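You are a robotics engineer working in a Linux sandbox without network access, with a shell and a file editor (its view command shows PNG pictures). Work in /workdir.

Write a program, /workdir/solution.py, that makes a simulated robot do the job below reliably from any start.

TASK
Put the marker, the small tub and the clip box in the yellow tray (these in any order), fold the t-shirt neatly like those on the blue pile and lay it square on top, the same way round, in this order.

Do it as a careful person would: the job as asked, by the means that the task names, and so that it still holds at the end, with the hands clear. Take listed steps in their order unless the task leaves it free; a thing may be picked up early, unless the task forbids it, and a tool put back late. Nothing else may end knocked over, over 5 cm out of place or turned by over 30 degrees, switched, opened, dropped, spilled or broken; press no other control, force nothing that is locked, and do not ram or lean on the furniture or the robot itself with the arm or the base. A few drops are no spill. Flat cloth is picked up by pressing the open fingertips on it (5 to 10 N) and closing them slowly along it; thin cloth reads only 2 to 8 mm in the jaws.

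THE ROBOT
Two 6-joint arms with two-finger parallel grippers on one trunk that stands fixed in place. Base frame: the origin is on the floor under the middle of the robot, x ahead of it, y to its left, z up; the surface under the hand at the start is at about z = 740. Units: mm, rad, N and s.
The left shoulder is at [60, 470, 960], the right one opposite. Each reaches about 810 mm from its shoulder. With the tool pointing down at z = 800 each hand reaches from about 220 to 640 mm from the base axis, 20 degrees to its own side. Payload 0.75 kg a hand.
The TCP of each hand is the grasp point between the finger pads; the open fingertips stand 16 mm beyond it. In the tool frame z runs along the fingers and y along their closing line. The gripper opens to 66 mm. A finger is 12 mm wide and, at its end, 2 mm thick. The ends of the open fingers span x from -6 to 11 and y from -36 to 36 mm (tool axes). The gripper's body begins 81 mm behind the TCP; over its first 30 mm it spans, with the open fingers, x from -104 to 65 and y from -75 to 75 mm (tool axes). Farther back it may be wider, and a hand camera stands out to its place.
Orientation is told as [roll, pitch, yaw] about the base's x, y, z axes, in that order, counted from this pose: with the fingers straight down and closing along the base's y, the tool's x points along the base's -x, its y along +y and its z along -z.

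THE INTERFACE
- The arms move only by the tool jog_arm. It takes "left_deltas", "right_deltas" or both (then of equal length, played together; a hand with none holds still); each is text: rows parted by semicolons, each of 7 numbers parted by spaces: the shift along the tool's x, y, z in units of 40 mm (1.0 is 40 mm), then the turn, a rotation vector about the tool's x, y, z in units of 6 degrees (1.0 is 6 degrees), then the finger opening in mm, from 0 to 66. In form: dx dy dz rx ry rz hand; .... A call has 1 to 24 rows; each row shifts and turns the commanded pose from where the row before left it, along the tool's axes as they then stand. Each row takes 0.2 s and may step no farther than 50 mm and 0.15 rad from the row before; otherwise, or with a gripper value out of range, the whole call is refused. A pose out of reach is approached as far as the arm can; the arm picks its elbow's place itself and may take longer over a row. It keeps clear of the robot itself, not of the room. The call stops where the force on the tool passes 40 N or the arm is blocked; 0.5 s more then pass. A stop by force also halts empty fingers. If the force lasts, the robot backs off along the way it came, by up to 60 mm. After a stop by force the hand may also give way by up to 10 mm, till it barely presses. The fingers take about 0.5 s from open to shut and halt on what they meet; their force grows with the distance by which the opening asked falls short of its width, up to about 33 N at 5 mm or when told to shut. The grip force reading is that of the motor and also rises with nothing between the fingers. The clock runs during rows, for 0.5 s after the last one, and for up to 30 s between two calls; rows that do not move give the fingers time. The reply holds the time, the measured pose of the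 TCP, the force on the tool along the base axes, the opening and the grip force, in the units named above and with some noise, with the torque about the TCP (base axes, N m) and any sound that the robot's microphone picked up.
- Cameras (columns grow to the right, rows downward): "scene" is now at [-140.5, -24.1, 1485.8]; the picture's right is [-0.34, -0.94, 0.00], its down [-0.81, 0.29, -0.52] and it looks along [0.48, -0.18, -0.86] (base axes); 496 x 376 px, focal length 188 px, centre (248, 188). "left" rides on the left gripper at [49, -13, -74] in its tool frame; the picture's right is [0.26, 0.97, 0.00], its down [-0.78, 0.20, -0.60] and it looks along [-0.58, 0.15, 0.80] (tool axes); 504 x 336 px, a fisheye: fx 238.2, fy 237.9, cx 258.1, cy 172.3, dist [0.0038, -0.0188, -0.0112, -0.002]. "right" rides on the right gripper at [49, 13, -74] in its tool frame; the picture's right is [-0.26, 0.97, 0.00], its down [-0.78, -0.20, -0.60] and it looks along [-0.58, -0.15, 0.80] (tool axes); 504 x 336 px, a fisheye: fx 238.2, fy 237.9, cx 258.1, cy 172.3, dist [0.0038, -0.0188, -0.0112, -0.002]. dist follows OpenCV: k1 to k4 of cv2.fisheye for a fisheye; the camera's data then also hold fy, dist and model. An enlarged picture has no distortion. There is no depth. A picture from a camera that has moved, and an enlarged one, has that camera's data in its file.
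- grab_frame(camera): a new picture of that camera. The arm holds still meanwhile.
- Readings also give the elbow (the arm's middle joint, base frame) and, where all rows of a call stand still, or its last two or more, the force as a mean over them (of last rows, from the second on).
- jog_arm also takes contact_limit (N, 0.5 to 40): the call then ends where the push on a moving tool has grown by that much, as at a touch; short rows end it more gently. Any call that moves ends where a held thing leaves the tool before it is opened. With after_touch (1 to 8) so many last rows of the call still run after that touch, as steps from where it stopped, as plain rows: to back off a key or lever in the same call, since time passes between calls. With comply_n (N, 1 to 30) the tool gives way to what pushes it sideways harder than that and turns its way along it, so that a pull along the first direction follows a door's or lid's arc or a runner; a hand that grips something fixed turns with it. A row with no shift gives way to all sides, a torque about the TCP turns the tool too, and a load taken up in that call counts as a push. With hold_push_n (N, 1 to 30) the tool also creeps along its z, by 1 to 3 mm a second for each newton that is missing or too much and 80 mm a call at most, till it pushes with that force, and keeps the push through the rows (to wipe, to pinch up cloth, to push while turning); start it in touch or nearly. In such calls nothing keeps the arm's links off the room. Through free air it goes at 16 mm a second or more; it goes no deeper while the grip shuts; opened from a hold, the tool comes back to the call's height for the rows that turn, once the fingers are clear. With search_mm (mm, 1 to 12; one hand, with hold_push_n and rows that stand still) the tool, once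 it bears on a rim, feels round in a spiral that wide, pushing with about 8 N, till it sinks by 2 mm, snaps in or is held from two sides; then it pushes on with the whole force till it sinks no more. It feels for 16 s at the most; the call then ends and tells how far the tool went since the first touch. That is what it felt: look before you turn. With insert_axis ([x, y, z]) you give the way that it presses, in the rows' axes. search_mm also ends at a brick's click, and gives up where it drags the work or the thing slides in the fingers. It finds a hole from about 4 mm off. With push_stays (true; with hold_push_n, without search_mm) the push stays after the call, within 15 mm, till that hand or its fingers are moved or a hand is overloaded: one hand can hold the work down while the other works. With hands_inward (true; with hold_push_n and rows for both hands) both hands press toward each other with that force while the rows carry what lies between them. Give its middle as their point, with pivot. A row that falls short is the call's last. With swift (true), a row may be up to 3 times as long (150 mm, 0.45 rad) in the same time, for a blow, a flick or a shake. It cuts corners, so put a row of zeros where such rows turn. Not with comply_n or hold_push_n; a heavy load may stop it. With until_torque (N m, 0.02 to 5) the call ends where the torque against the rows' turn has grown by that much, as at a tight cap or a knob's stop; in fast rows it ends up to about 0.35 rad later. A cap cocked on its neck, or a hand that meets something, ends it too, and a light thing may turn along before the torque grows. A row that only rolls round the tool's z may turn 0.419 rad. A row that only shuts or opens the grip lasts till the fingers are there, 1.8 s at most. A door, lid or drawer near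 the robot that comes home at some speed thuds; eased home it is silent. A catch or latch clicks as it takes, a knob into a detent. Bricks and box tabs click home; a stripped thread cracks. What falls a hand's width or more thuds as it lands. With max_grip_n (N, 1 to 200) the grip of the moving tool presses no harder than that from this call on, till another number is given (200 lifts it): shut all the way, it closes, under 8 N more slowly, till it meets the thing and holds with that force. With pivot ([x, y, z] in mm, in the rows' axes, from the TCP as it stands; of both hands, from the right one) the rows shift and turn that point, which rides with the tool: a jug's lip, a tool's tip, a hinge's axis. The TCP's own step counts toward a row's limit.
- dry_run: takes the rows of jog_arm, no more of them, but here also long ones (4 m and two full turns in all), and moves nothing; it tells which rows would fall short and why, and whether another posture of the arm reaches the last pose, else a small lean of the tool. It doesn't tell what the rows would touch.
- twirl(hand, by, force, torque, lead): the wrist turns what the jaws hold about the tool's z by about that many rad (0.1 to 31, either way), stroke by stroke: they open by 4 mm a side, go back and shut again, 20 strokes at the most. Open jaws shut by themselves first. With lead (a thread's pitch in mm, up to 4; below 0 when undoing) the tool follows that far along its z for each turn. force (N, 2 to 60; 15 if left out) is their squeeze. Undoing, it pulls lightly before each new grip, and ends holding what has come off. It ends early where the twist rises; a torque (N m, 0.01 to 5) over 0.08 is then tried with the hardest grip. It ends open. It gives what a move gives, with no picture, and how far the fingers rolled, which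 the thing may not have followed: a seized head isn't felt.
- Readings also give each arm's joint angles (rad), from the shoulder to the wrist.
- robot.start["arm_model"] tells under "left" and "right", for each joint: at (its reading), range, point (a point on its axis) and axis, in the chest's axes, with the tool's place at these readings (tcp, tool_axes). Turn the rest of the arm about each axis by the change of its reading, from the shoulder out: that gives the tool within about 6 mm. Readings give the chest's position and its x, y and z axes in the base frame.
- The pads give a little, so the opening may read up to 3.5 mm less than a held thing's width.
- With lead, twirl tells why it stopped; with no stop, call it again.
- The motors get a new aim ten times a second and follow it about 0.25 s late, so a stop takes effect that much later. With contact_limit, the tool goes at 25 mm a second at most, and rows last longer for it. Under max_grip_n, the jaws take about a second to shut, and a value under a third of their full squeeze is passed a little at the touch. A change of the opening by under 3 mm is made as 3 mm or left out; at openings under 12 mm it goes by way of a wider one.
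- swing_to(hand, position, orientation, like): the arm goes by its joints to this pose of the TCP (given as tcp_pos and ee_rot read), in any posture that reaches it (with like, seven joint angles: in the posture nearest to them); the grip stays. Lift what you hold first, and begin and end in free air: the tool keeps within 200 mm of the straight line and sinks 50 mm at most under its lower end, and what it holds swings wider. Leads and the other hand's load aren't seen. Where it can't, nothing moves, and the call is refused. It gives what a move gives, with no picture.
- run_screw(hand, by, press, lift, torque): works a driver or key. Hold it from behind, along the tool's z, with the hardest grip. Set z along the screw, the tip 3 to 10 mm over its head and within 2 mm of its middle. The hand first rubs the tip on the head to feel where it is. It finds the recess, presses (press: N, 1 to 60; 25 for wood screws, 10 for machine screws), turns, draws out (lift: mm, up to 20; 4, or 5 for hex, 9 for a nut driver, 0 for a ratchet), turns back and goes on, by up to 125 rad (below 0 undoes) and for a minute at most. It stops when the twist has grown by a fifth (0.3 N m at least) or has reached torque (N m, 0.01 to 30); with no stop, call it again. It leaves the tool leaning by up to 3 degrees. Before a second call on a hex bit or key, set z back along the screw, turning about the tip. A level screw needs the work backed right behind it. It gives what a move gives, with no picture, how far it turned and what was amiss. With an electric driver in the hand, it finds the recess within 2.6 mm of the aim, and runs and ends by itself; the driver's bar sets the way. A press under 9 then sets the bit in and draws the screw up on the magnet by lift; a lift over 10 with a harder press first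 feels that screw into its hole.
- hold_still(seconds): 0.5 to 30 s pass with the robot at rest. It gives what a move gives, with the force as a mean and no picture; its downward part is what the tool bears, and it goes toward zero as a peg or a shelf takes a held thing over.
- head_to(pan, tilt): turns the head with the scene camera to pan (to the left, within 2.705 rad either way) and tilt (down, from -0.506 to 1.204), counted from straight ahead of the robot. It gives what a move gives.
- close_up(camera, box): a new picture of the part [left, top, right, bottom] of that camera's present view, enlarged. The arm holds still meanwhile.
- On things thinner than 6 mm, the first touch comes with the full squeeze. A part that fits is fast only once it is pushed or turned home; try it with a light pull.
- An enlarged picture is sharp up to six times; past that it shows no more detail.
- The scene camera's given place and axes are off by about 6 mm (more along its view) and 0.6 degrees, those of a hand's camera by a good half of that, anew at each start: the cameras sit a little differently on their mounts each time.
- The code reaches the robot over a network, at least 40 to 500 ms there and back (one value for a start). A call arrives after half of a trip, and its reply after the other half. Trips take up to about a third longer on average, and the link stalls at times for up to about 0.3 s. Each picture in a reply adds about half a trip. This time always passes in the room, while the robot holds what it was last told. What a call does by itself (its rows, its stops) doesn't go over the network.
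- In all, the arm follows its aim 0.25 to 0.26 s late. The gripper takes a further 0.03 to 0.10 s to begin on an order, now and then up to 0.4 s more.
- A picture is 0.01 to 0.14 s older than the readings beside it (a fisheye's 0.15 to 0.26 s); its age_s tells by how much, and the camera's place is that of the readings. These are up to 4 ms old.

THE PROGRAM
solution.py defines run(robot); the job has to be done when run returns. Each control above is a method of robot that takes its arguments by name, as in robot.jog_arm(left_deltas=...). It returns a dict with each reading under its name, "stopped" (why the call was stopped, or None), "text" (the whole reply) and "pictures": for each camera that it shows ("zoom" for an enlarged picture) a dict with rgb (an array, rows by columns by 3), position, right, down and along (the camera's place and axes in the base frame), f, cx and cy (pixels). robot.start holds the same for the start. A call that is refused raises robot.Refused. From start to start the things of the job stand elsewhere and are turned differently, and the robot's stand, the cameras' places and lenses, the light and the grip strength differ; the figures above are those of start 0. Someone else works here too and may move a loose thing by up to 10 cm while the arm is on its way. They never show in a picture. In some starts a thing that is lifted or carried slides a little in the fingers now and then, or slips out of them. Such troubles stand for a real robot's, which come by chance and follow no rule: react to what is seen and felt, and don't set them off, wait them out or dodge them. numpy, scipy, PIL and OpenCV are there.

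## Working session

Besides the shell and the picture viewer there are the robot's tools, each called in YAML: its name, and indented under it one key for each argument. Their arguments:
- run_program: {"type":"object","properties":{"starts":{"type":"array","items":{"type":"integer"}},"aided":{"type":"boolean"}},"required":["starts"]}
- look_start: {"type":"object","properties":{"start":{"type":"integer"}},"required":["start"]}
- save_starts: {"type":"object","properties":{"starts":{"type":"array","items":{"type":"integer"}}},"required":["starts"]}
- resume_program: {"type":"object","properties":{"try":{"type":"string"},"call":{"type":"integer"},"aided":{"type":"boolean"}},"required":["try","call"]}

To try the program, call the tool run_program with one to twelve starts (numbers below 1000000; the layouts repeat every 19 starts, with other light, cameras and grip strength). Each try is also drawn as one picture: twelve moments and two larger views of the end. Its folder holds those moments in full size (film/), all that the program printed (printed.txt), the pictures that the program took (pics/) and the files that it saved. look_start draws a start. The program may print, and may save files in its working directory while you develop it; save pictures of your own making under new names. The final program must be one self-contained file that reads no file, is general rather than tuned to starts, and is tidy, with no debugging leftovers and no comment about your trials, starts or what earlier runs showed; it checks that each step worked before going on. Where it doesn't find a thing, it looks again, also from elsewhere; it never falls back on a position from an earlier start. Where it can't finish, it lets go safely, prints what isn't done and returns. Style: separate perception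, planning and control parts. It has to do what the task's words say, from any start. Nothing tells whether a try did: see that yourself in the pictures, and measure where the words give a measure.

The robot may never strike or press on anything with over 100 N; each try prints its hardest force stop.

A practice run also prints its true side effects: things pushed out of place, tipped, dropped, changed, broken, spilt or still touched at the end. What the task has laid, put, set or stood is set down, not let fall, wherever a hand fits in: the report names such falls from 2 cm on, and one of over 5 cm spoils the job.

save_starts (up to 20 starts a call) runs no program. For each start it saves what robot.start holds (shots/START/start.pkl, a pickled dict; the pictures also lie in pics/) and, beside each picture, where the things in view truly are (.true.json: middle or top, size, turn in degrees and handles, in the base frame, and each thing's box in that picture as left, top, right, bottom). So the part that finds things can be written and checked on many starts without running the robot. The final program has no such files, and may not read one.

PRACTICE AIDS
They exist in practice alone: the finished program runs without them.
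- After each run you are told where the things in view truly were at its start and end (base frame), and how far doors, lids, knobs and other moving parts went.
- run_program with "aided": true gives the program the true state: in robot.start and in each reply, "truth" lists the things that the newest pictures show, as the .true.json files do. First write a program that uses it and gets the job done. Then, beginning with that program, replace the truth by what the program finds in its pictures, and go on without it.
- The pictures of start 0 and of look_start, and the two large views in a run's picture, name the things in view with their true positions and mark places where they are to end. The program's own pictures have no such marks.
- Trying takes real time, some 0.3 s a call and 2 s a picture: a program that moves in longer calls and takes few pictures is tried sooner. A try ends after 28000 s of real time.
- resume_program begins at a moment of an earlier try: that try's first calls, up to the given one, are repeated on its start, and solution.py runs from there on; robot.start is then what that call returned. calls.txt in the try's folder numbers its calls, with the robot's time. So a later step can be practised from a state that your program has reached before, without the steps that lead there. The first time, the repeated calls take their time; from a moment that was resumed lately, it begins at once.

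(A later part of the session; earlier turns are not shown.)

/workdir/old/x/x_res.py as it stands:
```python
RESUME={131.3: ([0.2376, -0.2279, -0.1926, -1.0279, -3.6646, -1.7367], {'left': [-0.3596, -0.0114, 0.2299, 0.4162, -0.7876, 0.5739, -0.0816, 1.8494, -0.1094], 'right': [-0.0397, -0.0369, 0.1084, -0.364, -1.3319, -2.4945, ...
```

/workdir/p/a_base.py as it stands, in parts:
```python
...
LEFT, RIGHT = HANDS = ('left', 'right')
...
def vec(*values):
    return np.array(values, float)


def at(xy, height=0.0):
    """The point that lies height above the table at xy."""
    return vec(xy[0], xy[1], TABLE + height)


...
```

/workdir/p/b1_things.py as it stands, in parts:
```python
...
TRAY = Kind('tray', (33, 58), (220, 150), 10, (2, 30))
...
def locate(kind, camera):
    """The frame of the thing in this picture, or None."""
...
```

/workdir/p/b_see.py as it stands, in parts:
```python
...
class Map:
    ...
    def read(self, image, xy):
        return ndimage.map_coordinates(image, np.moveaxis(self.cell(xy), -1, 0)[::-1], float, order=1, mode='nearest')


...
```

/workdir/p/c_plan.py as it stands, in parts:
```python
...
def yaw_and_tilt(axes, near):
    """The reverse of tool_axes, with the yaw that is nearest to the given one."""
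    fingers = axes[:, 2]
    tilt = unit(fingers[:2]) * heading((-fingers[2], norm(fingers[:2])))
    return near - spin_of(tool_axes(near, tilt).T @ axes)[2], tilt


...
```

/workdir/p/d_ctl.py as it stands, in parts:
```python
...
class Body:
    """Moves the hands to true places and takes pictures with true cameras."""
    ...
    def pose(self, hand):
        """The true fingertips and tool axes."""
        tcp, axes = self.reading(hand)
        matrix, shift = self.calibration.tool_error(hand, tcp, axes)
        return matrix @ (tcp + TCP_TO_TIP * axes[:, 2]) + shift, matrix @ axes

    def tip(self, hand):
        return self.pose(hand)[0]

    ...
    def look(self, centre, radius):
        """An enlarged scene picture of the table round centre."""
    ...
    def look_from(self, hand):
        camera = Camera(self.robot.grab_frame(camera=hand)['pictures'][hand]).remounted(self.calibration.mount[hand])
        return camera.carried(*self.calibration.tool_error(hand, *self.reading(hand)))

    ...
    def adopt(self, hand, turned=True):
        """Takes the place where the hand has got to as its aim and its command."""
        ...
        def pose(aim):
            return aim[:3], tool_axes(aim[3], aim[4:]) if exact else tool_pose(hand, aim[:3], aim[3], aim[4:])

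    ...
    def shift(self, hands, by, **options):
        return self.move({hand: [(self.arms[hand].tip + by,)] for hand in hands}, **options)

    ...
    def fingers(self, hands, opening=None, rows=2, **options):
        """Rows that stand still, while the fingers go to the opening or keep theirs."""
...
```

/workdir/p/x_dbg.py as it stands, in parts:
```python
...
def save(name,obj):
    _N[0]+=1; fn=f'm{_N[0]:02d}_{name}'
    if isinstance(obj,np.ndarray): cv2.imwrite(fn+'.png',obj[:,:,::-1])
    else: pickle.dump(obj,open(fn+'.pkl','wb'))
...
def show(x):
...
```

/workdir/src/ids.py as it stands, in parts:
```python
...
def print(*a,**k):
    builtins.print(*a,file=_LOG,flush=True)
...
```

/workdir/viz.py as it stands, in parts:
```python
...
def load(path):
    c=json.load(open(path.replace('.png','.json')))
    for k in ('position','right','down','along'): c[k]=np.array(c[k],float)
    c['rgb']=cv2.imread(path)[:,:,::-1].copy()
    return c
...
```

View /workdir/tmp/a.png

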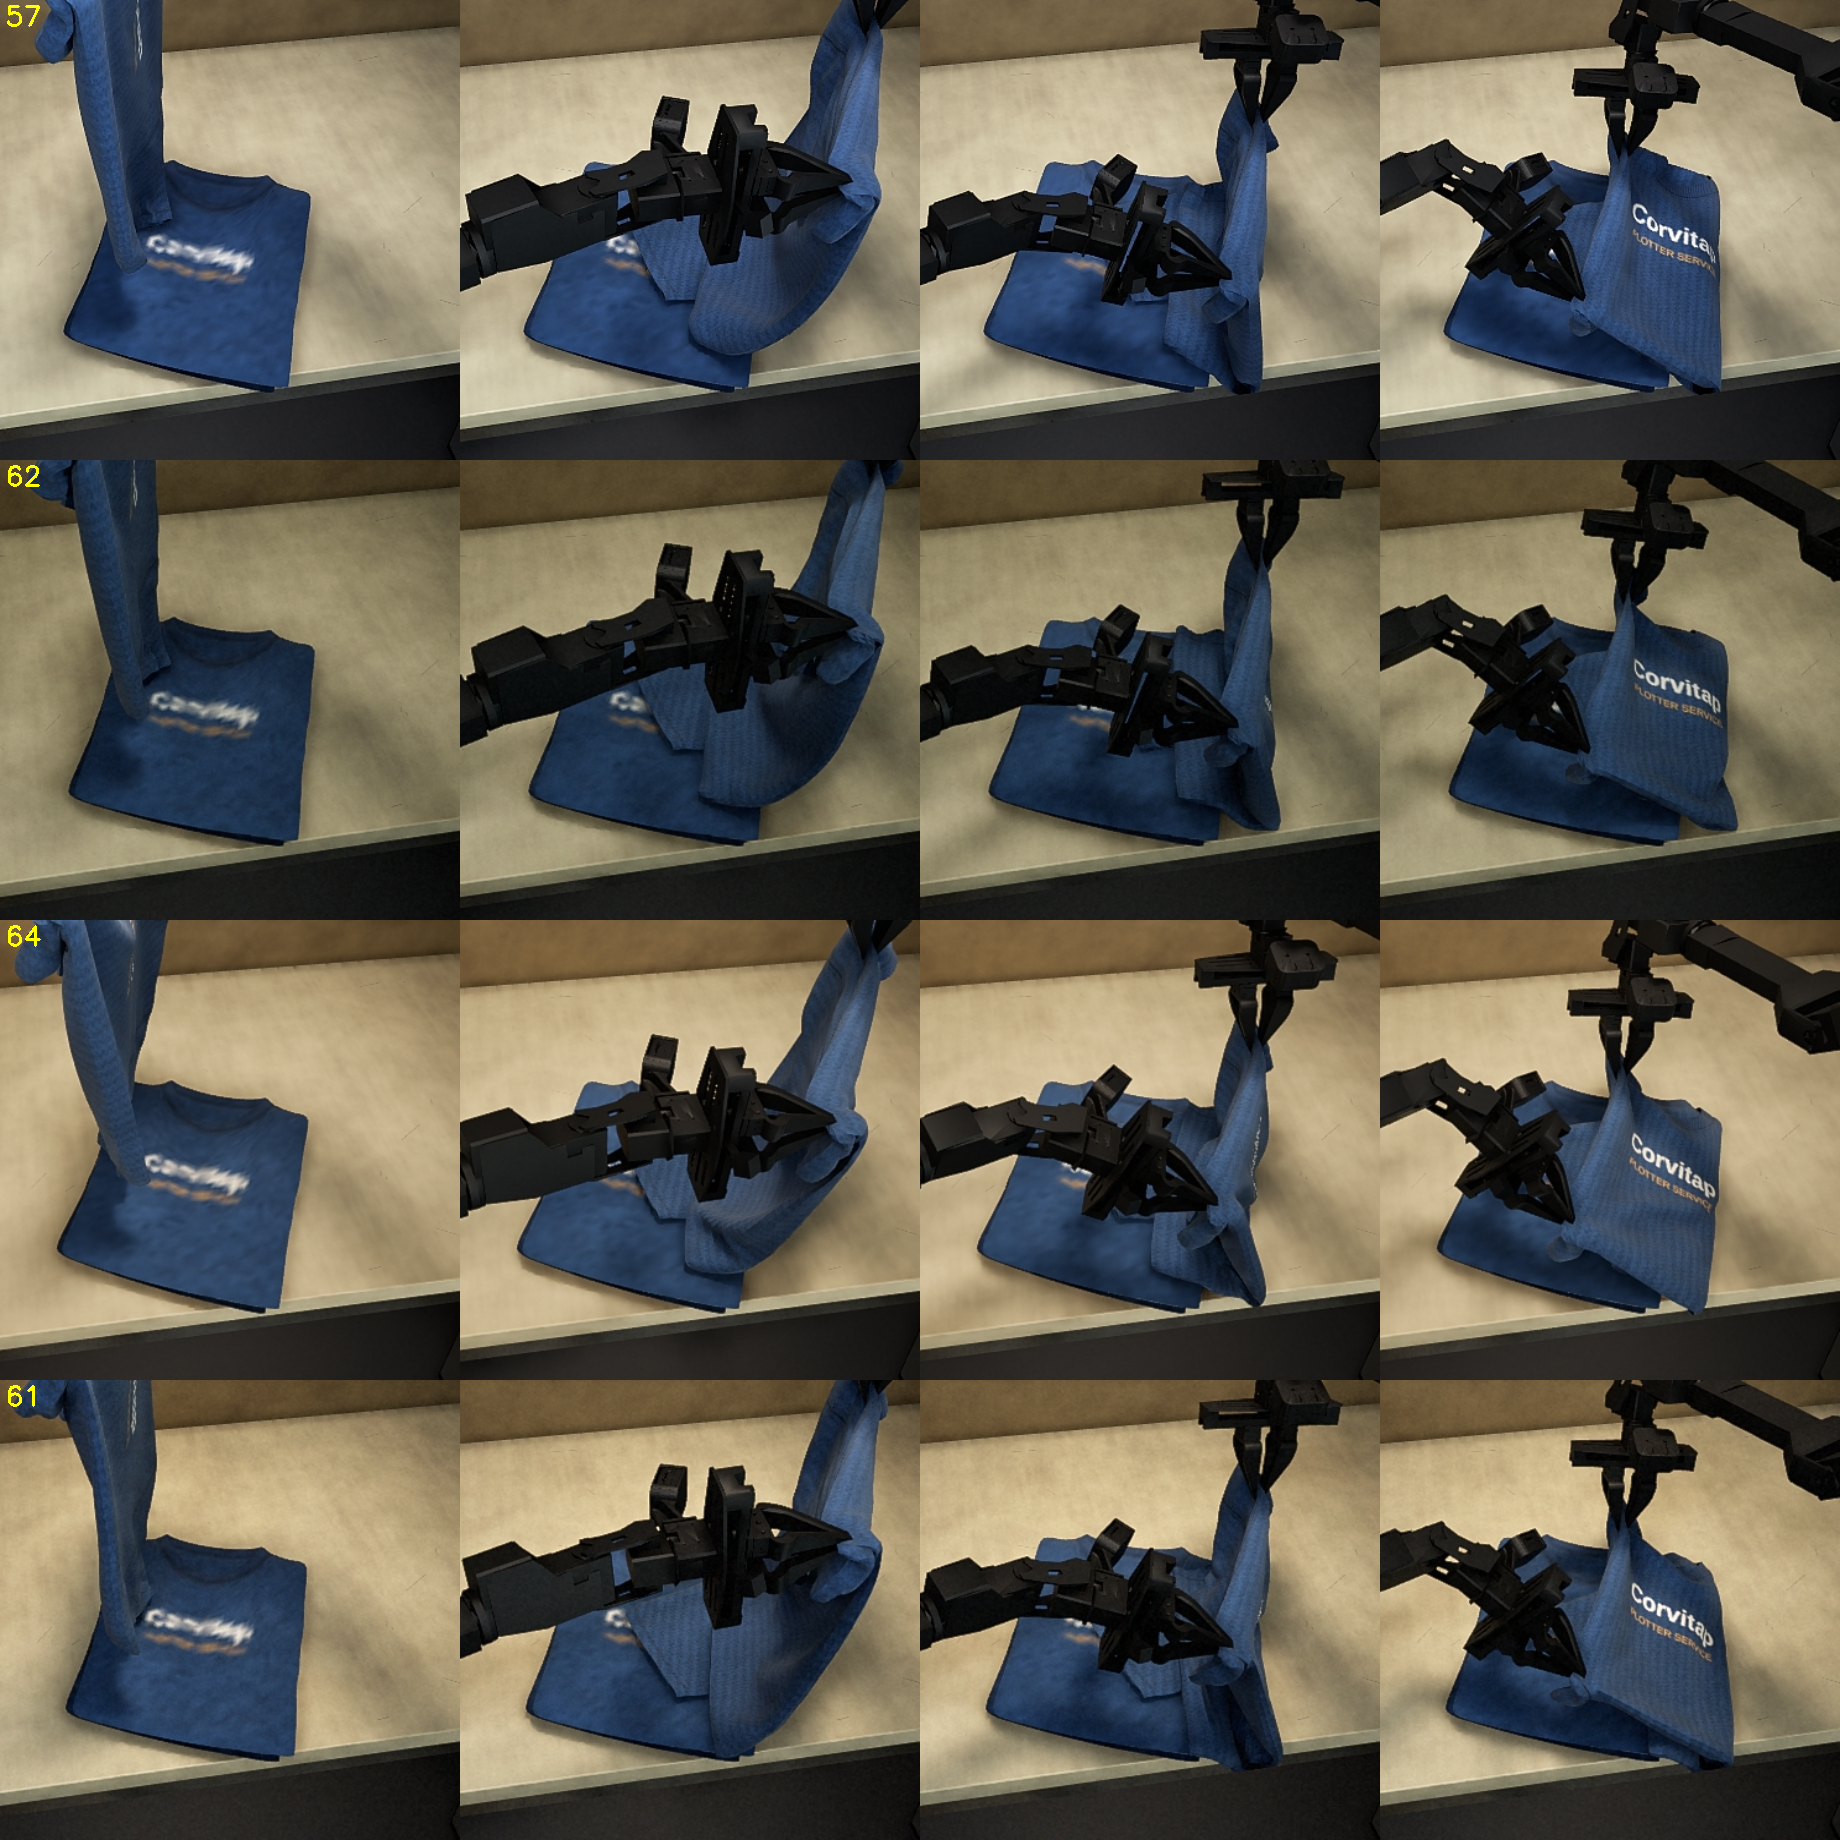

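```bash
cd /workdir && ls runs/027_start60/pics | tail -30; sed -n 280,316p runs/027_start60/log.txt | cut -c1-200; grep -h "max_grip_n': 200} L\[6" runs/02[5-7]_*/log.txt | cut -c1-130 | head -40
```

```text
241_zoom.json
241_zoom.png
252_zoom.json
252_zoom.png
261_zoom.json
261_zoom.png
269_zoom.json
269_zoom.png
270_zoom.json
270_zoom.png
271_zoom.json
271_zoom.png
272_zoom.json
272_zoom.png
283_zoom.json
283_zoom.png
284_zoom.json
284_zoom.png
295_zoom.json
295_zoom.png
296_zoom.json
296_zoom.png
306_zoom.json
306_zoom.png
307_zoom.json
307_zoom.png
318_zoom.json
318_zoom.png
319_zoom.json
319_zoom.png
  #255 t=314.7 r=1880 n=3 {} L[673. 475. 785.] e[ 7. -0. 33.] a[ 0. -2.  0.] F[-16.   0.  22.] w29.2 
  #256 t=315.9 r=1882 n=1 {'max_grip_n': 200} L[670. 475. 770.] e[ 5. -0. 18.] a[ 0. -1. -0.] F[-9. -0. 16.] w0.0 
  #257 t=317.2 r=1883 n=2 {} L[664. 475. 750.] e[-2. -0. -2.] a[0. 0. 0.] F[-4.  0.  2.] w13.9 
  #258 t=318.6 r=1885 n=4 {} L[659. 475. 855.] e[ -4.   0. -25.] a[ 0.  2. -0.] F[11.  0. -2.] w13.9 
  #259 t=320.2 r=1887 n=4 {'swift': True} L[343. 479. 972.] e[ 3. -1. -8.] a[-0. -1.  1.] F[ 4. -0.  1.] w13.9 
## Tidying.find (tray) call 259 t 320.2 real 1887
=> find F(772,475;89.6)
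## Tidying.find (tray, [771.8 475. ], 250) call 260 t 320.2 real 1888
=> find F(772,475;89.5)
  #262 t=322.5 r=1890 n=5 {'swift': True} L[664. 478. 878.] e[0. 1. 8.] a[-0.  0. -0.] F[-5. -0.  1.] w30.0 
  #263 t=323.5 r=1891 n=2 {} L[665. 478. 806.] e[1. 2. 6.] a[-0. -0. -0.] F[ 3. -0. -0.] w30.0 
  #264 t=324.2 r=1892 n=1 {} L[667. 476. 795.] e[ 3. -0. -5.] a[-0. -0.  0.] F[ 5. -1. -1.] w30.0 
  #265 t=325.0 r=1893 n=1 {} L[664. 476. 799.] e[-0. -0. -1.] a[0. 0. 0.] F[ 4.  0. -0.] w30.0 
  #266 t=326.2 r=1895 n=3 {} L[664. 475. 764.] e[ 0. -1. 12.] a[ 0. -0. -0.] F[-3. -1.  8.] w30.3 
  #267 t=327.1 r=1896 n=1 {'max_grip_n': 200} L[657. 475. 764.] e[-7. -2. 12.] a[-0.  1.  0.] F[-12.   1.   3.] w0.0 
  #268 t=328.2 r=1897 n=2 {} L[662. 475. 760.] e[-2. -1.  8.] a[0. 0. 0.] F[-9. -1.  1.] w13.9 
  #269 t=329.7 r=1899 n=4 {} L[658. 474. 866.] e[ -4.  -2. -14.] a[ 0.  1. -0.] F[ 9. -1. -0.] w13.9 
  #270 t=331.3 r=1900 n=4 {'swift': True} L[349. 479. 975.] e[ 9. -1. -5.] a[-0. -1.  1.] F[4. 1. 2.] w13.9 
## Tidying.find (tray) call 270 t 331.3 real 1900
=> find F(782,475;89.6)
## Tidying.find (tray, [781.9 475. ], 250) call 271 t 331.3 real 1901
=> find F(782,475;89.8)
  #273 t=333.4 r=1904 n=5 {'swift': True} L[670. 480. 879.] e[-4.  4.  9.] a[-0.  0. -0.] F[-7. -1. -0.] w30.0 
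  #274 t=334.3 r=1905 n=2 {} L[676. 478. 812.] e[ 1.  3. 12.] a[-0. -1.  0.] F[-1.  1.  1.] w30.0 
  #275 t=335.1 r=1905 n=1 {} L[679. 474. 805.] e[ 5. -1.  5.] a[ 0. -1. -0.] F[0. 0. 2.] w30.0 
  #276 t=335.8 r=1906 n=1 {} L[679. 474. 806.] e[ 5. -1.  6.] a[-0. -1. -0.] F[-0.  0.  1.] w30.0 
  #277 t=337.0 r=1908 n=3 {} L[679. 475. 768.] e[ 4. -1. 16.] a[ 0. -1.  0.] F[-2.  1. 22.] w31.0 
  #278 t=337.8 r=1909 n=1 {'max_grip_n': 200} L[673. 476. 775.] e[0. 0. 0.] a[0. 0. 0.] F[-8. -0.  1.] w23.8 stopped in row 1 (left hand): the force on the tool passed its limit at 53 N (the readings 
  #279 t=339.9 r=1911 n=2 {} L[670. 476. 773.] e[-3.  0. -2.] a[-0.  0.  0.] F[6. 0. 0.] w37.8 
  #280 t=341.1 r=1912 n=3 {} L[667. 474. 863.] e[ -3.  -1. -17.] a[-0.  2. -0.] F[ 1. -1. -2.] w37.8 
  #281 t=342.8 r=1914 n=4 {'swift': True} L[343. 482. 974.] e[ 3.  2. -6.] a[-0. -1.  0.] F[ 2. -0. -1.] w37.8 
## Tidying.find (tray) call 281 t 342.8 real 1914
=> find F(789,475;89.7)
## Tidying.find (tray, [789.4 475.2], 250) call 282 t 342.8 real 1915
=> find F(790,475;89.8)
!! Tidying slide Failure('the tray does not go to its place')
## Folding.put_down () call 283 t 342.8 real 1916
  #121 t=115.0 r=131 n=1 {'max_grip_n': 200} L[663. 461. 749.] e[-3. -1. -3.] a[ 0.  1. -0.] F[-1.  1.  2.] w3.2 
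  #258 t=318.6 r=1774 n=1 {'max_grip_n': 200} L[656. 477. 745.] e[-2. -1. -7.] a[-0.  0.  0.] F[-0.  0.  3.] w2.6 
  #238 t=323.8 r=1443 n=1 {'max_grip_n': 200} L[662. 477. 750.] e[-1. -0. -2.] a[0. 0. 0.] F[1. 1. 4.] w3.2 
  #239 t=363.8 r=1697 n=1 {'max_grip_n': 200} L[656. 479. 743.] e[-4.  1. -9.] a[ 0.  1. -0.] F[11.  0.  1.] w3.0 
  #285 t=387.4 r=1888 n=1 {'max_grip_n': 200} L[662. 477. 744.] e[-4.  4. -8.] a[0. 1. 0.] F[ 4.  0. -0.] w3.3 
  #228 t=348.9 r=1589 n=1 {'max_grip_n': 200} L[666. 474. 749.] e[-1.  1. -3.] a[ 0.  0. -0.] F[-11.  -0.   2.] w3.5 
  #260 t=377.1 r=1792 n=1 {'max_grip_n': 200} L[665. 471. 752.] e[-2.  1. -0.] a[0. 0. 0.] F[11. -0.  0.] w3.5 
  #233 t=277.0 r=1453 n=1 {'max_grip_n': 200} L[662. 470. 743.] e[-4.  1. -9.] a[ 0.  1. -0.] F[ 2. -0.  3.] w3.2 
  #164 t=233.8 r=920 n=1 {'max_grip_n': 200} L[663. 470. 753.] e[1. 0. 1.] a[ 0. -0. -0.] F[ 3. -0.  6.] w3.4 
  #340 t=385.4 r=1713 n=1 {'max_grip_n': 200} L[657. 477. 745.] e[-5.  1. -7.] a[0. 1. 0.] F[ 7. -0.  2.] w3.1 
  #234 t=321.4 r=1712 n=1 {'max_grip_n': 200} L[659. 472. 762.] e[-2. -0. 10.] a[ 0. -0.  0.] F[-11.   0.  -1.] w2.5 
  #247 t=350.6 r=1831 n=1 {'max_grip_n': 200} L[663. 473. 753.] e[ 1. -0.  1.] a[-0. -1.  0.] F[4. 0. 6.] w3.4 
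  #245 t=306.3 r=1538 n=1 {'max_grip_n': 200} L[665. 473. 749.] e[-1.  1. -3.] a[-0.  0. -0.] F[-9.  1.  1.] w3.4 
  #237 t=406.0 r=1891 n=1 {'max_grip_n': 200} L[658. 475. 747.] e[-3. -1. -5.] a[ 0.  1. -0.] F[-9.  0.  0.] w3.0 
  #234 t=313.3 r=1873 n=1 {'max_grip_n': 200} L[656. 480. 747.] e[-4. -2. -5.] a[-0.  1. -0.] F[-5. -1.  1.] w3.0 
  #247 t=355.0 r=1861 n=1 {'max_grip_n': 200} L[664. 473. 752.] e[ 2. -1. -0.] a[ 0. -1. -0.] F[-1.  0.  4.] w3.2 
  #236 t=314.8 r=1758 n=1 {'max_grip_n': 200} L[665. 473. 749.] e[ 1.  1. -3.] a[-0. -0.  0.] F[ 7. -2.  8.] w3.2 
  #233 t=340.7 r=1829 n=1 {'max_grip_n': 200} L[666. 474. 748.] e[-0.  1. -4.] a[-0. -0.  0.] F[6. 1. 4.] w3.5 
  #237 t=306.4 r=1793 n=1 {'max_grip_n': 200} L[660. 470. 748.] e[-4.  1. -4.] a[0. 2. 0.] F[6. 1. 6.] w3.0 
  #234 t=310.4 r=1765 n=1 {'max_grip_n': 200} L[662. 472. 746.] e[-2.  0. -6.] a[0. 0. 0.] F[7. 1. 8.] w3.2 
  #239 t=315.6 r=1888 n=1 {'max_grip_n': 200} L[664. 475. 751.] e[ 1. -2. -1.] a[-0. -0.  0.] F[6. 0. 8.] w3.2 
  #242 t=322.1 r=1915 n=1 {'max_grip_n': 200} L[664. 463. 743.] e[-1. -2. -9.] a[-0.  0. -0.] F[6. 0. 1.] w3.4 
  #230 t=331.4 r=1774 n=1 {'max_grip_n': 200} L[667. 469. 748.] e[ 1. -1. -4.] a[-0. -0.  0.] F[ 7. -0.  7.] w3.4 
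  #250 t=297.2 r=1731 n=1 {'max_grip_n': 200} L[660. 472. 751.] e[ 2. -1. -1.] a[ 0. -0.  0.] F[8. 0. 6.] w3.1 
  #261 t=431.9 r=2143 n=1 {'max_grip_n': 200} L[664. 474. 752.] e[-2. -0.  0.] a[-0.  1. -0.] F[ 2. -0.  5.] w3.4 
  #238 t=310.3 r=1891 n=1 {'max_grip_n': 200} L[667. 477. 754.] e[3. 2. 2.] a[ 0. -0.  0.] F[-4. -0.  2.] w3.4 
  #240 t=383.0 r=2031 n=1 {'max_grip_n': 200} L[660. 469. 748.] e[ 0.  3. -4.] a[-0.  0. -0.] F[ 8. -1.  5.] w3.1 
  #255 t=393.8 r=2072 n=1 {'max_grip_n': 200} L[658. 473. 747.] e[-2. -1. -5.] a[-0.  0. -0.] F[9. 0. 6.] w3.2 
  #242 t=331.9 r=1947 n=1 {'max_grip_n': 200} L[670. 471. 752.] e[ 3. -0. -0.] a[ 0. -1. -0.] F[6. 1. 6.] w3.4 
  #245 t=304.2 r=1867 n=1 {'max_grip_n': 200} L[659. 476. 772.] e[0. 0. 0.] a[0. 0. 0.] F[-9.  0.  0.] w0.0 stopped in row 1 (left
  #256 t=315.9 r=1882 n=1 {'max_grip_n': 200} L[670. 475. 770.] e[ 5. -0. 18.] a[ 0. -1. -0.] F[-9. -0. 16.] w0.0 
  #267 t=327.1 r=1896 n=1 {'max_grip_n': 200} L[657. 475. 764.] e[-7. -2. 12.] a[-0.  1.  0.] F[-12.   1.   3.] w0.0 
  #278 t=337.8 r=1909 n=1 {'max_grip_n': 200} L[673. 476. 775.] e[0. 0. 0.] a[0. 0. 0.] F[-8. -0.  1.] w23.8 stopped in row 1 (lef
  #236 t=388.4 r=2038 n=1 {'max_grip_n': 200} L[660. 471. 754.] e[ 2. -2.  2.] a[ 0. -1.  0.] F[7. 1. 6.] w3.2 
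  #246 t=406.9 r=2235 n=1 {'max_grip_n': 200} L[664. 472. 750.] e[ 2. -3. -2.] a[0. 0. 0.] F[5. 0. 9.] w3.3 
  #247 t=331.9 r=1845 n=1 {'max_grip_n': 200} L[667. 472. 755.] e[ 6. -2.  3.] a[-0. -1. -0.] F[3. 2. 7.] w3.4 
  #238 t=322.9 r=1980 n=1 {'max_grip_n': 200} L[667. 480. 753.] e[ 3. -0.  1.] a[-0. -1.  0.] F[4. 2. 6.] w3.4 
  #259 t=358.7 r=2015 n=1 {'max_grip_n': 200} L[661. 471. 751.] e[-2. -1. -1.] a[-0.  1. -0.] F[ 4. -0.  7.] w3.2 
  #245 t=327.9 r=1908 n=1 {'max_grip_n': 200} L[660. 476. 749.] e[ 0. -1. -3.] a[-0.  0.  0.] F[-9.  0.  0.] w3.1 
```

```bash
cd /workdir && python3 - <<'E'
import cv2,numpy as np
ims=[cv2.imread(f'runs/027_start60/pics/{n}_zoom.png') for n in (272,284,296,319)]
print(ims[0].shape)
h,w=ims[0].shape[:2]
ims=[cv2.resize(i[h//4:3*h//4,w//4:3*w//4],(700,530),interpolation=cv2.INTER_CUBIC) for i in ims]
cv2.imwrite('tmp/a.png',np.vstack([np.hstack(ims[:2]),np.hstack(ims[2:])]))
E
cat runs/027_start60/printed.txt | tail -5; grep -n "Tidying.slide" -A8 runs/027_start*/log.txt | grep "=> find" | awk '{print $1,$3}' | head -60 | paste - - - - 
```

```text
(376, 496, 3)
Not done: the filled tray is not where it stood (the tray does not go to its place).
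runs/027_start55/log.txt-118-=> F(365,191;-3.3)	runs/027_start55/log.txt-120-=> F(366,191;-3.1)	runs/027_start55/log.txt-281-=> F(774,475;-89.5)	runs/027_start55/log.txt-283-=> F(775,475;-89.6)
runs/027_start56/log.txt-99-=> F(362,162;7.1)	runs/027_start56/log.txt-101-=> F(363,162;7.1)	runs/027_start56/log.txt-256-=> F(772,474;89.5)	runs/027_start56/log.txt-258-=> F(772,474;89.4)
runs/027_start57/log.txt-96-=> F(347,171;0.9)	runs/027_start57/log.txt-98-=> F(347,170;0.5)	runs/027_start57/log.txt-257-=> F(767,466;-89.3)	runs/027_start57/log.txt-259-=> F(768,466;-89.7)
runs/027_start58/log.txt-113-=> F(353,153;5.1)	runs/027_start58/log.txt-115-=> F(352,154;4.9)	runs/027_start58/log.txt-272-=> F(767,474;-89.8)	runs/027_start58/log.txt-274-=> F(768,474;89.8)
runs/027_start59/log.txt-98-=> F(364,162;-5.0)	runs/027_start59/log.txt-100-=> F(364,162;-5.2)	runs/027_start59/log.txt-260-=> F(774,471;89.8)	runs/027_start59/log.txt-262-=> F(775,471;89.8)
runs/027_start60/log.txt-98-=> F(353,236;-0.4)	runs/027_start60/log.txt-100-=> F(353,236;-0.3)	runs/027_start60/log.txt-260-=> F(768,474;89.7)	runs/027_start60/log.txt-262-=> F(768,475;89.6)
runs/027_start61/log.txt-94-=> F(368,206;0.7)	runs/027_start61/log.txt-96-=> F(369,207;0.6)	runs/027_start61/log.txt-253-=> F(766,473;89.7)	runs/027_start61/log.txt-255-=> F(766,473;89.7)
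runs/027_start62/log.txt-102-=> F(370,149;0.6)	runs/027_start62/log.txt-104-=> F(370,150;0.3)	runs/027_start62/log.txt-264-=> F(769,473;89.5)	runs/027_start62/log.txt-266-=> F(770,474;89.3)
runs/027_start63/log.txt-99-=> F(369,193;-0.6)	runs/027_start63/log.txt-101-=> F(370,193;-0.5)	runs/027_start63/log.txt-263-=> F(769,474;89.4)	runs/027_start63/log.txt-265-=> F(770,474;89.8)
runs/027_start64/log.txt-93-=> F(343,222;-0.7)	runs/027_start64/log.txt-95-=> F(344,222;-0.6)	runs/027_start64/log.txt-254-=> F(771,480;-89.7)	runs/027_start64/log.txt-256-=> F(772,481;-89.9)
runs/027_start65/log.txt-99-=> F(352,146;-1.9)	runs/027_start65/log.txt-101-=> F(352,146;-2.2)	runs/027_start65/log.txt-283-=> F(772,472;-89.6)	runs/027_start65/log.txt-285-=> F(772,473;-89.6)
runs/027_start66/log.txt-98-=> F(368,181;-4.8)	runs/027_start66/log.txt-100-=> F(369,181;-4.7)	runs/027_start66/log.txt-261-=> F(767,474;-89.9)	runs/027_start66/log.txt-263-=> F(768,475;89.4)
```

View /workdir/tmp/a.png

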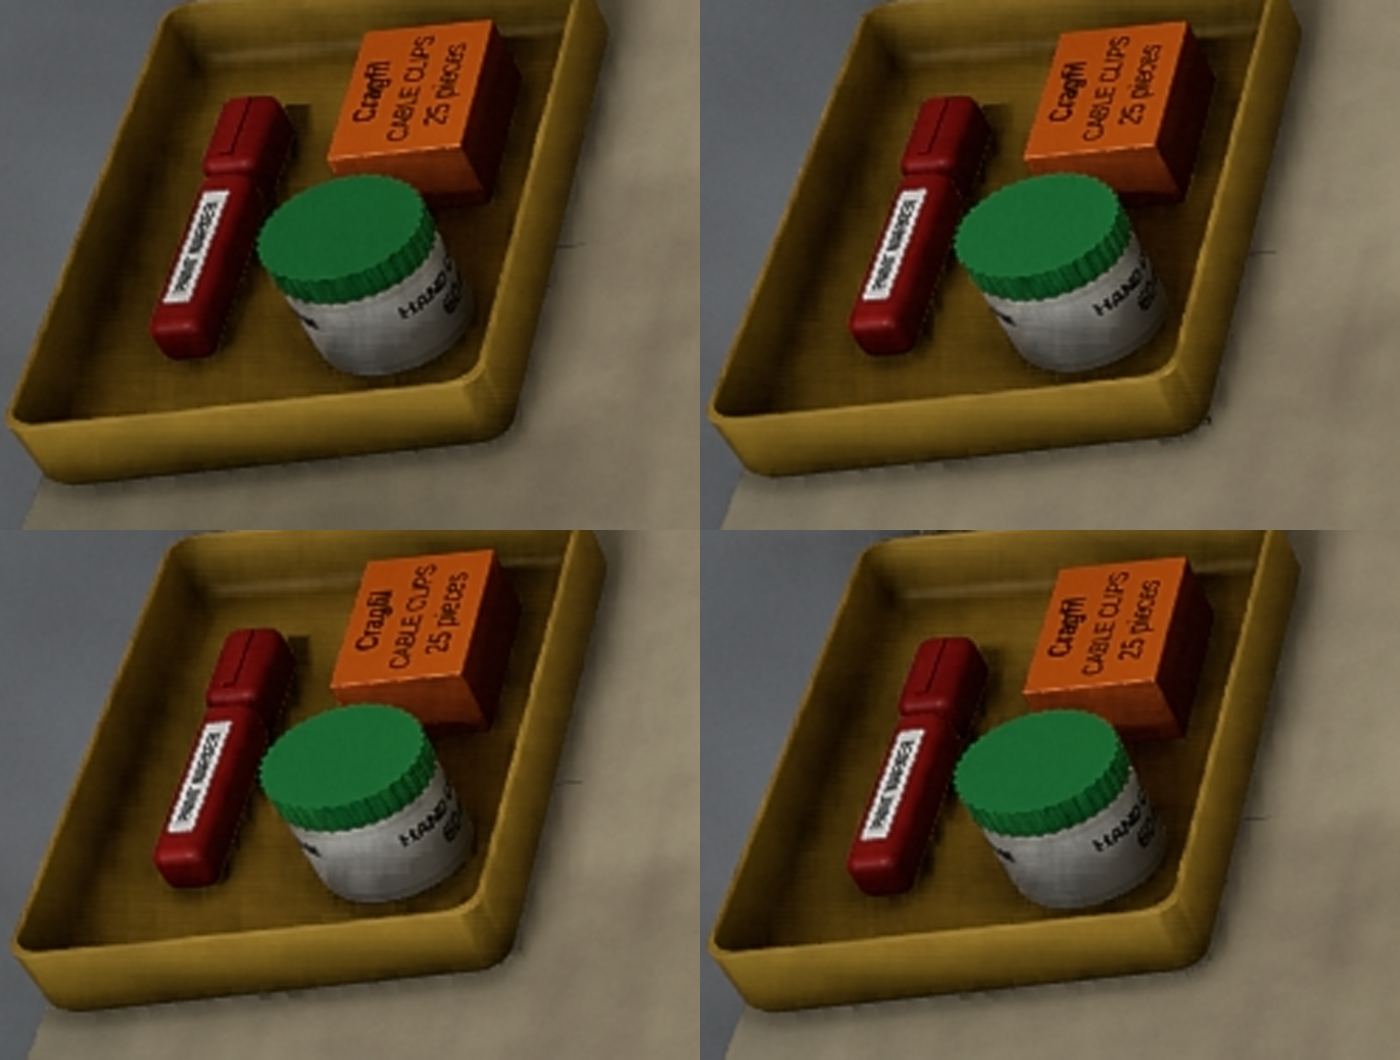

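```bash
cd /workdir && ls runs/027_start60/film; python3 - <<'E'
import pickle,glob,re,numpy as np
for d in sorted(glob.glob('runs/02[67]_start*')):
    f=sorted(glob.glob(d+'/m*_see.pkl'))
    if not f: continue
    L=pickle.load(open(f[-1],'rb'))[-1]
    T={t['name']:t for t in L['truth'] or []}
    k=[n for n in T if 'tray' in n]
    if not k: continue
    t=T[k[0]]; c=np.array(t['centre'][:2])
    tub=[T[n] for n in T if 'tub' in n]
    log=open(d+'/log.txt').read()
    m=re.findall(r'=> find F\((7\d\d),(\d+);',log)
    print(d,t['centre'],t.get('yaw'),'est',m[1] if len(m)>1 else m,'tub rel',(np.array(tub[0]['centre'][:2])-c) if tub else None)
E
```

```text
00_0s.png
01_13s.png
02_41s.png
03_58s.png
04_81s.png
05_101s.png
06_131s.png
07_164s.png
08_203s.png
09_245s.png
10_303s.png
11_343s.pngTraceback (most recent call last):
  File "<stdin>", line 9, in <module>
KeyError: 'centre'
```

```bash
cd /workdir && python3 - <<'E'
import pickle,glob,re,numpy as np
for d in sorted(glob.glob('runs/02[67]_start*')):
    f=sorted(glob.glob(d+'/m*_see.pkl'))
    if not f: continue
    L=pickle.load(open(f[-1],'rb'))[-1]
    T={t['name']:t for t in L['truth'] or []}
    k=[n for n in T if 'tray' in n]
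    if not k: continue
    t=T[k[0]]
    key=[x for x in ('centre','top','middle','top_centre') if x in t]
    if not key: print(t); break
    c=np.array(t[key[0]][:2])
    tub=[T[n] for n in T if 'tub' in n]
    log=open(d+'/log.txt').read()
    m=re.findall(r'=> find F\((7\d\d),(\d+);',log)
    print(d,t[key[0]],t.get('yaw'),'est',m[1] if len(m)>1 else m,'tub rel',(np.array(tub[0]['centre'][:2])-c) if tub else None)
E
```

```text
runs/026_start43 [774.0, 470.0, 744.0] 0.0 est ('774', '471') tub rel [-50. -29.]
runs/026_start44 [770.0, 476.0, 744.0] 1.0 est ('769', '476') tub rel [-49. -27.]
runs/026_start45 [771.0, 482.0, 744.0] 0.0 est ('769', '481') tub rel [-46. -28.]
runs/026_start46 [766.0, 476.0, 744.0] 0.0 est ('770', '474') tub rel [-50. -26.]
runs/026_start47 [775.0, 469.0, 744.0] 0.0 est ('772', '472') tub rel [-49. -29.]
runs/026_start48 [773.0, 473.0, 744.0] 1.0 est ('774', '474') tub rel [-50. -25.]
runs/026_start49 [774.0, 470.0, 744.0] 0.0 est ('773', '468') tub rel [-51. -25.]
runs/026_start50 [771.0, 471.0, 744.0] 0.0 est ('771', '471') tub rel [-50. -24.]
runs/026_start51 [771.0, 477.0, 744.0] 0.0 est ('771', '477') tub rel [-50. -24.]
runs/026_start52 [776.0, 461.0, 744.0] -1.0 est ('773', '463') tub rel [-54. -27.]
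runs/026_start53 [771.0, 471.0, 744.0] 0.0 est ('775', '469') tub rel [-51. -27.]
runs/026_start54 [770.0, 470.0, 744.0] 0.0 est ('765', '471') tub rel [-50. -29.]
runs/027_start55 [770.0, 475.0, 744.0] 1.0 est ('774', '475') tub rel [-52. -30.]
runs/027_start56 [770.0, 474.0, 744.0] 0.0 est ('772', '474') tub rel [-50. -28.]
runs/027_start57 [773.0, 465.0, 744.0] 0.0 est ('768', '466') tub rel [-48. -27.]
runs/027_start58 [771.0, 474.0, 744.0] 0.0 est ('768', '474') tub rel [-49. -26.]
runs/027_start59 [772.0, 471.0, 744.0] 0.0 est ('775', '471') tub rel [-56. -32.]
runs/027_start60 [764.0, 471.0, 744.0] 0.0 est ('768', '475') tub rel [-50. -28.]
runs/027_start61 [766.0, 474.0, 744.0] 0.0 est ('766', '473') tub rel [-49. -27.]
runs/027_start62 [771.0, 471.0, 744.0] 0.0 est ('770', '474') tub rel [-50. -30.]
runs/027_start63 [769.0, 474.0, 744.0] 0.0 est ('770', '474') tub rel [-52. -30.]
runs/027_start64 [771.0, 481.0, 744.0] 1.0 est ('771', '481') tub rel [-48. -26.]
runs/027_start65 [769.0, 475.0, 744.0] 0.0 est ('772', '473') tub rel [-52. -26.]
runs/027_start66 [769.0, 475.0, 744.0] 0.0 est ('768', '475') tub rel [-25. -30.]
```

View /workdir/runs/027_start60/film/10_303s.png

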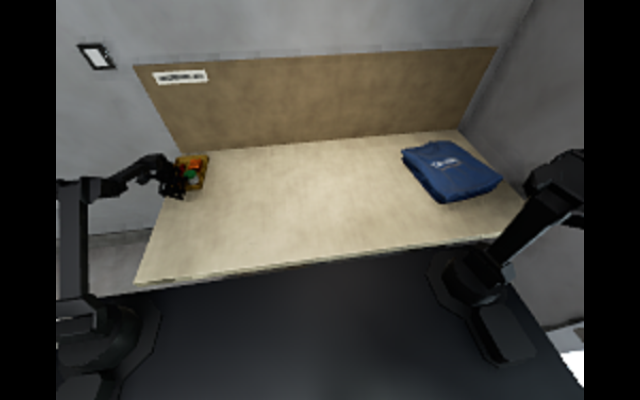

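```bash
cd /workdir && cat p/x_probe.py; cat mkres.py; cat mk.sh; sed -n 236,250p runs/027_start60/calls.txt | cut -c1-220
```

```text
def dry(body,paths,tag):
    n=len(paths[LEFT])
    texts={}
    for hand,path in paths.items():
        last=body.arms[hand].sent; lines=[]
        for tip,yaw,tilt in path:
            tcp,axes=body.command(hand,tip,tool_axes(yaw,tilt))
            st=last[1].T@(tcp-last[0])/40, spin_of(last[1].T@axes)/6
            lines.append(' '.join(f'{v:.5f}' for v in (*st[0],*st[1],56))); last=(tcp,axes)
        texts[hand+'_deltas']=';'.join(lines)
    try: r=body.robot.dry_run(**texts); print(tag,'::',r['text'][:700].replace('\n',' '))
    except body.robot.Refused as e: print(tag,'refused',e)
def run(robot):
    body=Body(robot)
    for hand in HANDS: body.swing(hand, vec(130, 720 * SIDE[hand], 1070), 50 * SIDE[hand])
    body.park()
    sh=Frame((212,225),182); h=plan_side_holds(sh,375)
    body.move({hand:[hold.above(200)] for hand,hold in h.items()},speed=400,opening=56)
    print(body.state['text'])
    for ll,lr in ((15,15),(25,15),(25,25),(28,0),(15,25)):
        for hl,hr in ((2,2),(2,55),(55,2),(110,110)):
            L=level_hold(LEFT,vec(545,110),-178,ll)
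            P={LEFT:[L.above(hl)]*20,RIGHT:[(at((275+6*k,60 if lr==0 else 100),hr),10,lr*toward(10)) for k in range(20)]}
            dry(body,P,f'lean {ll} {L.tilt.round()} {lr} h {hl} {hr} (gap 270-6k)')
    turn,lay=plan_laying(sh,375,h,PILE_BETWEEN)
    for shrink in (0,15,30,45):
        def sq(p,a,b):
            return {LEFT:p[LEFT][a:b],RIGHT:[(r[0]+shrink*unit(l[0]-r[0]),r[1],r[2]) for l,r in zip(p[LEFT],p[RIGHT])][a:b]}
        dry(body,sq(turn,0,24),f'turn shrink {shrink}')
    body.move({k:v[3:] for k,v in turn.items()},exact=True); print(body.state['text'])
    for shrink in (0,15,30,45):
        dry(body,sq(lay,0,24),f'lay shrink {shrink}')
# mkres.py run:start:call:tag ...   -> p/x_res.py
import sys,pickle,glob,os
R={}
for a in sys.argv[1:]:
    run,st,call,tag=a.split(':'); d=f'runs/{run}_start{st}'
    t=[float(l.split()[1]) for l in open(d+'/calls.txt') if l.split()[0]==call][0]
    c=pickle.load(open((glob.glob(d+'/m01_cal.pkl') or glob.glob(f'cal/{st}.pkl'))[0],'rb'))
    R[t]=(c[0].round(4).tolist(),{h:v.round(4).tolist() for h,v in c[1].items()},{h:v.round(4).tolist() for h,v in c[2].items()},eval(tag))
    print(a,t)
open('p/x_res.py','w').write(f'RESUME={R}\n')
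#!/bin/bash
cd /workdir/p; cat "$@" > ../solution.py; python3 -c "import ast;ast.parse(open('../solution.py').read())"
236 296.8 s close_up
237 297.1 s close_up
238 297.2 s close_up
239 297.4 s close_up
240 299.4 s jog_arm
241 300.4 s jog_arm
242 301.2 s jog_arm
243 302.1 s jog_arm
244 303.3 s jog_arm
245 304.2 s jog_arm
246 305.4 s jog_arm
247 306.6 s jog_arm
248 308.3 s jog_arm
249 308.4 s close_up
250 308.6 s close_up
```

```bash
cd /workdir && cp solution.py old/sol027.py && python3 mkres.py 027:60:244:0 && cat > p/x_try.py <<'E'
def run(robot):
    body=Body(robot); c=list(RESUME.values())[0]
    body.calibration.scene=np.array(c[0]); body.calibration.arm={h:np.array(v) for h,v in c[1].items()}; body.calibration.mount={h:np.array(v) for h,v in c[2].items()}
    print('cal',c)
    body.arms[LEFT].yaw=90
    for h in HANDS: body.adopt(h)
    body.arms[LEFT].opening=30
    print(robot.start['text'])
    def shot(n):
        cam=body.look_from(LEFT); save('hand%s'%n,cam.rgb); t=locate(TRAY,cam)
        z=body.look(at((680,470),30),90); save('zoom%s'%n,z.rgb)
        print(n,body.tip(LEFT).round(),yaw_and_tilt(body.pose(LEFT)[1],90),show(t),[(x['name'],x.get('centre'),x.get('middle'),x.get('top')) for x in body.robot.truth or []],body.state['left_joint angles'])
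    shot(0)
    body.shift([LEFT],vec(0,0,50)); body.fingers([LEFT]); shot(1)
    body.shift([LEFT],vec(0,0,70)); body.fingers([LEFT]); shot(2)
E
./mk.sh a_base.py b_see.py b1_things.py b2_cloth.py c_plan.py c1_things.py c2_shirt.py d_ctl.py e_steps.py x_dbg.py x_res.py x_try.py
```

```text
027:60:244:0 303.3
```

resume_program:
  try: "027_start60"
  call: 244
  aided: true

```text
start 60: the program ran to its end; ended at 310 s after 12 calls; force stops 0; side effects: none; picture: runs/028_start60/film.png
truly, at the start (base frame, mm): marker middle [569.0, 117.0, 750.0], turned -92.0 degrees; yellow tray top [346.0, 233.0, 744.0], turned -90.0 degrees; small tub middle [494.0, 239.0, 763.0], turned -80.0 degrees; clip box middle [497.0, 126.0, 754.0], turned -131.0 degrees; work t-shirt middle [543.0, -171.0, 757.0], its own corners (two of the hem, then the upper outer ends) [[769.0, -450.0, 742.0], [291.0, -436.0, 742.0], [457.0, 14.0, 743.0], [637.0, -1.0, 741.0]], the middle of its top edge [566.0, -48.0, 776.0], 49% lying open; yellow tray middle [346.0, 233.0, 755.0], turned -90.0 degrees
truly, at the end (base frame, mm): marker middle [779.0, 509.0, 754.0], turned 0.0 degrees; yellow tray top [781.0, 471.0, 744.0], turned 0.0 degrees; small tub middle [728.0, 443.0, 767.0], turned 4.0 degrees; clip box middle [823.0, 446.0, 758.0], turned 1.0 degrees; work t-shirt middle [583.0, -727.0, 790.0], its own corners (two of the hem, then the upper outer ends) [[685.0, -643.0, 783.0], [721.0, -747.0, 783.0], [645.0, -680.0, 780.0], [640.0, -747.0, 784.0]], the middle of its top edge [764.0, -673.0, 781.0], 31% lying open; yellow tray middle [781.0, 471.0, 755.0], turned 0.0 degrees
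cal ([-0.5575, 0.0001, 0.1488, 2.9096, 0.6039, -1.3628], {'left': [0.3049, -0.2441, -0.058, -0.77, -4.0395, 2.2974, -12.0692, 3.8557, -2.8646], 'right': [-0.0671, -0.4534, 0.8355, -0.2709, -0.8065, -2.5926, 0.9922, 4.2404, 1.7284]}, {'left': [-0.1482, -0.2852, -0.1659, 1.7129, -0.2818, -3.7775], 'right': [0.1092, -0.3013, -0.2204, 1.1894, -1.4837, -5.0641]}, 0)
t: 303.3
left_tcp_pos: [653.6, 471.2, 773.9]
left_ee_rot: [-0.012, -0.014, 1.595]
left_force: [0.6, 1.3, 10.3]
left_ft_torque: [-0.05, 0.25, -0.05]
left_gripper_width: 30.6
left_finger_force: 2.6
left_joint angles: [0.002, 1.134, 0.0, 0.635, -0.014, 1.36, 1.6]
left_elbow: [357.0, 468.9, 1033.1]
right_tcp_pos: [127.9, -722.9, 1086.9]
right_ee_rot: [0.007, 0.011, -0.92]
right_force: [0.2, 2.5, -2.3]
right_ft_torque: [-0.05, -0.01, -0.02]
right_gripper_width: 65.8
right_finger_force: 0.3
right_joint angles: [-1.311, -0.309, 0.0, 1.805, 0.002, 1.66, -0.391]
right_elbow: [50.9, -437.0, 1264.0]
left joints allow a turn about the tool's z of: [4.538, -1.396]
chest position: [-0.2, 0.0, 960.0]
chest axes: [[1.0, 0.0, 0.0003], [0.0, 1.0, 0.0002], [-0.0003, -0.0002, 1.0]]
head pan, tilt: [-0.15, 0.852]
0 [653. 476. 754.] (np.float64(89.61461806825581), array([4.1, 0.1])) None [('marker', [775.0, 509.0, 754.0], None, None), ('yellow tray', None, None, [775.0, 471.0, 744.0]), ('small tub', [724.0, 443.0, 767.0], None, None), ('clip box', [818.0, 446.0, 758.0], None, None), ('work t-shirt', [583.0, -727.0, 790.0], None, None), ('yellow tray', [775.0, 471.0, 755.0], None, None)] [0.002, 1.131, 0.0, 0.654, -0.014, 1.36, 1.6]
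1 [651. 474. 785.] (np.float64(89.49027008563546), array([2.6, 0.1])) None [('marker', [779.0, 509.0, 754.0], None, None), ('yellow tray', None, None, [781.0, 471.0, 744.0]), ('small tub', [728.0, 443.0, 767.0], None, None), ('clip box', [823.0, 446.0, 758.0], None, None), ('work t-shirt', [583.0, -727.0, 790.0], None, None), ('yellow tray', [781.0, 471.0, 755.0], None, None)] [0.005, 1.115, 0.0, 0.581, -0.014, 1.473, 1.602]
2 [655. 474. 860.] (np.float64(89.4292324492135), array([4.1, 0. ])) F(790,455;-80.8) [('marker', [779.0, 509.0, 754.0], None, None), ('yellow tray', None, None, [781.0, 471.0, 744.0]), ('small tub', [728.0, 443.0, 767.0], None, None), ('clip box', [823.0, 446.0, 758.0], None, None), ('work t-shirt', [583.0, -727.0, 790.0], None, None), ('yellow tray', [781.0, 471.0, 755.0], None, None)] [0.005, 1.096, 0.0, 0.37, -0.012, 1.681, 1.6]
```

```bash
cd /workdir && python3 - <<'E'
import cv2,numpy as np,glob
fs=sorted(glob.glob('runs/028_start60/m0*.png'));print(fs)
ims=[cv2.resize(cv2.imread(f),(750,520),interpolation=cv2.INTER_CUBIC) for f in fs]
cv2.imwrite('tmp/a.png',np.vstack([np.hstack(ims[i:i+2]) for i in (0,2,4)]))
E
```

```text
['runs/028_start60/m01_hand0.png', 'runs/028_start60/m02_zoom0.png', 'runs/028_start60/m03_hand1.png', 'runs/028_start60/m04_zoom1.png', 'runs/028_start60/m05_hand2.png', 'runs/028_start60/m06_zoom2.png']
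```

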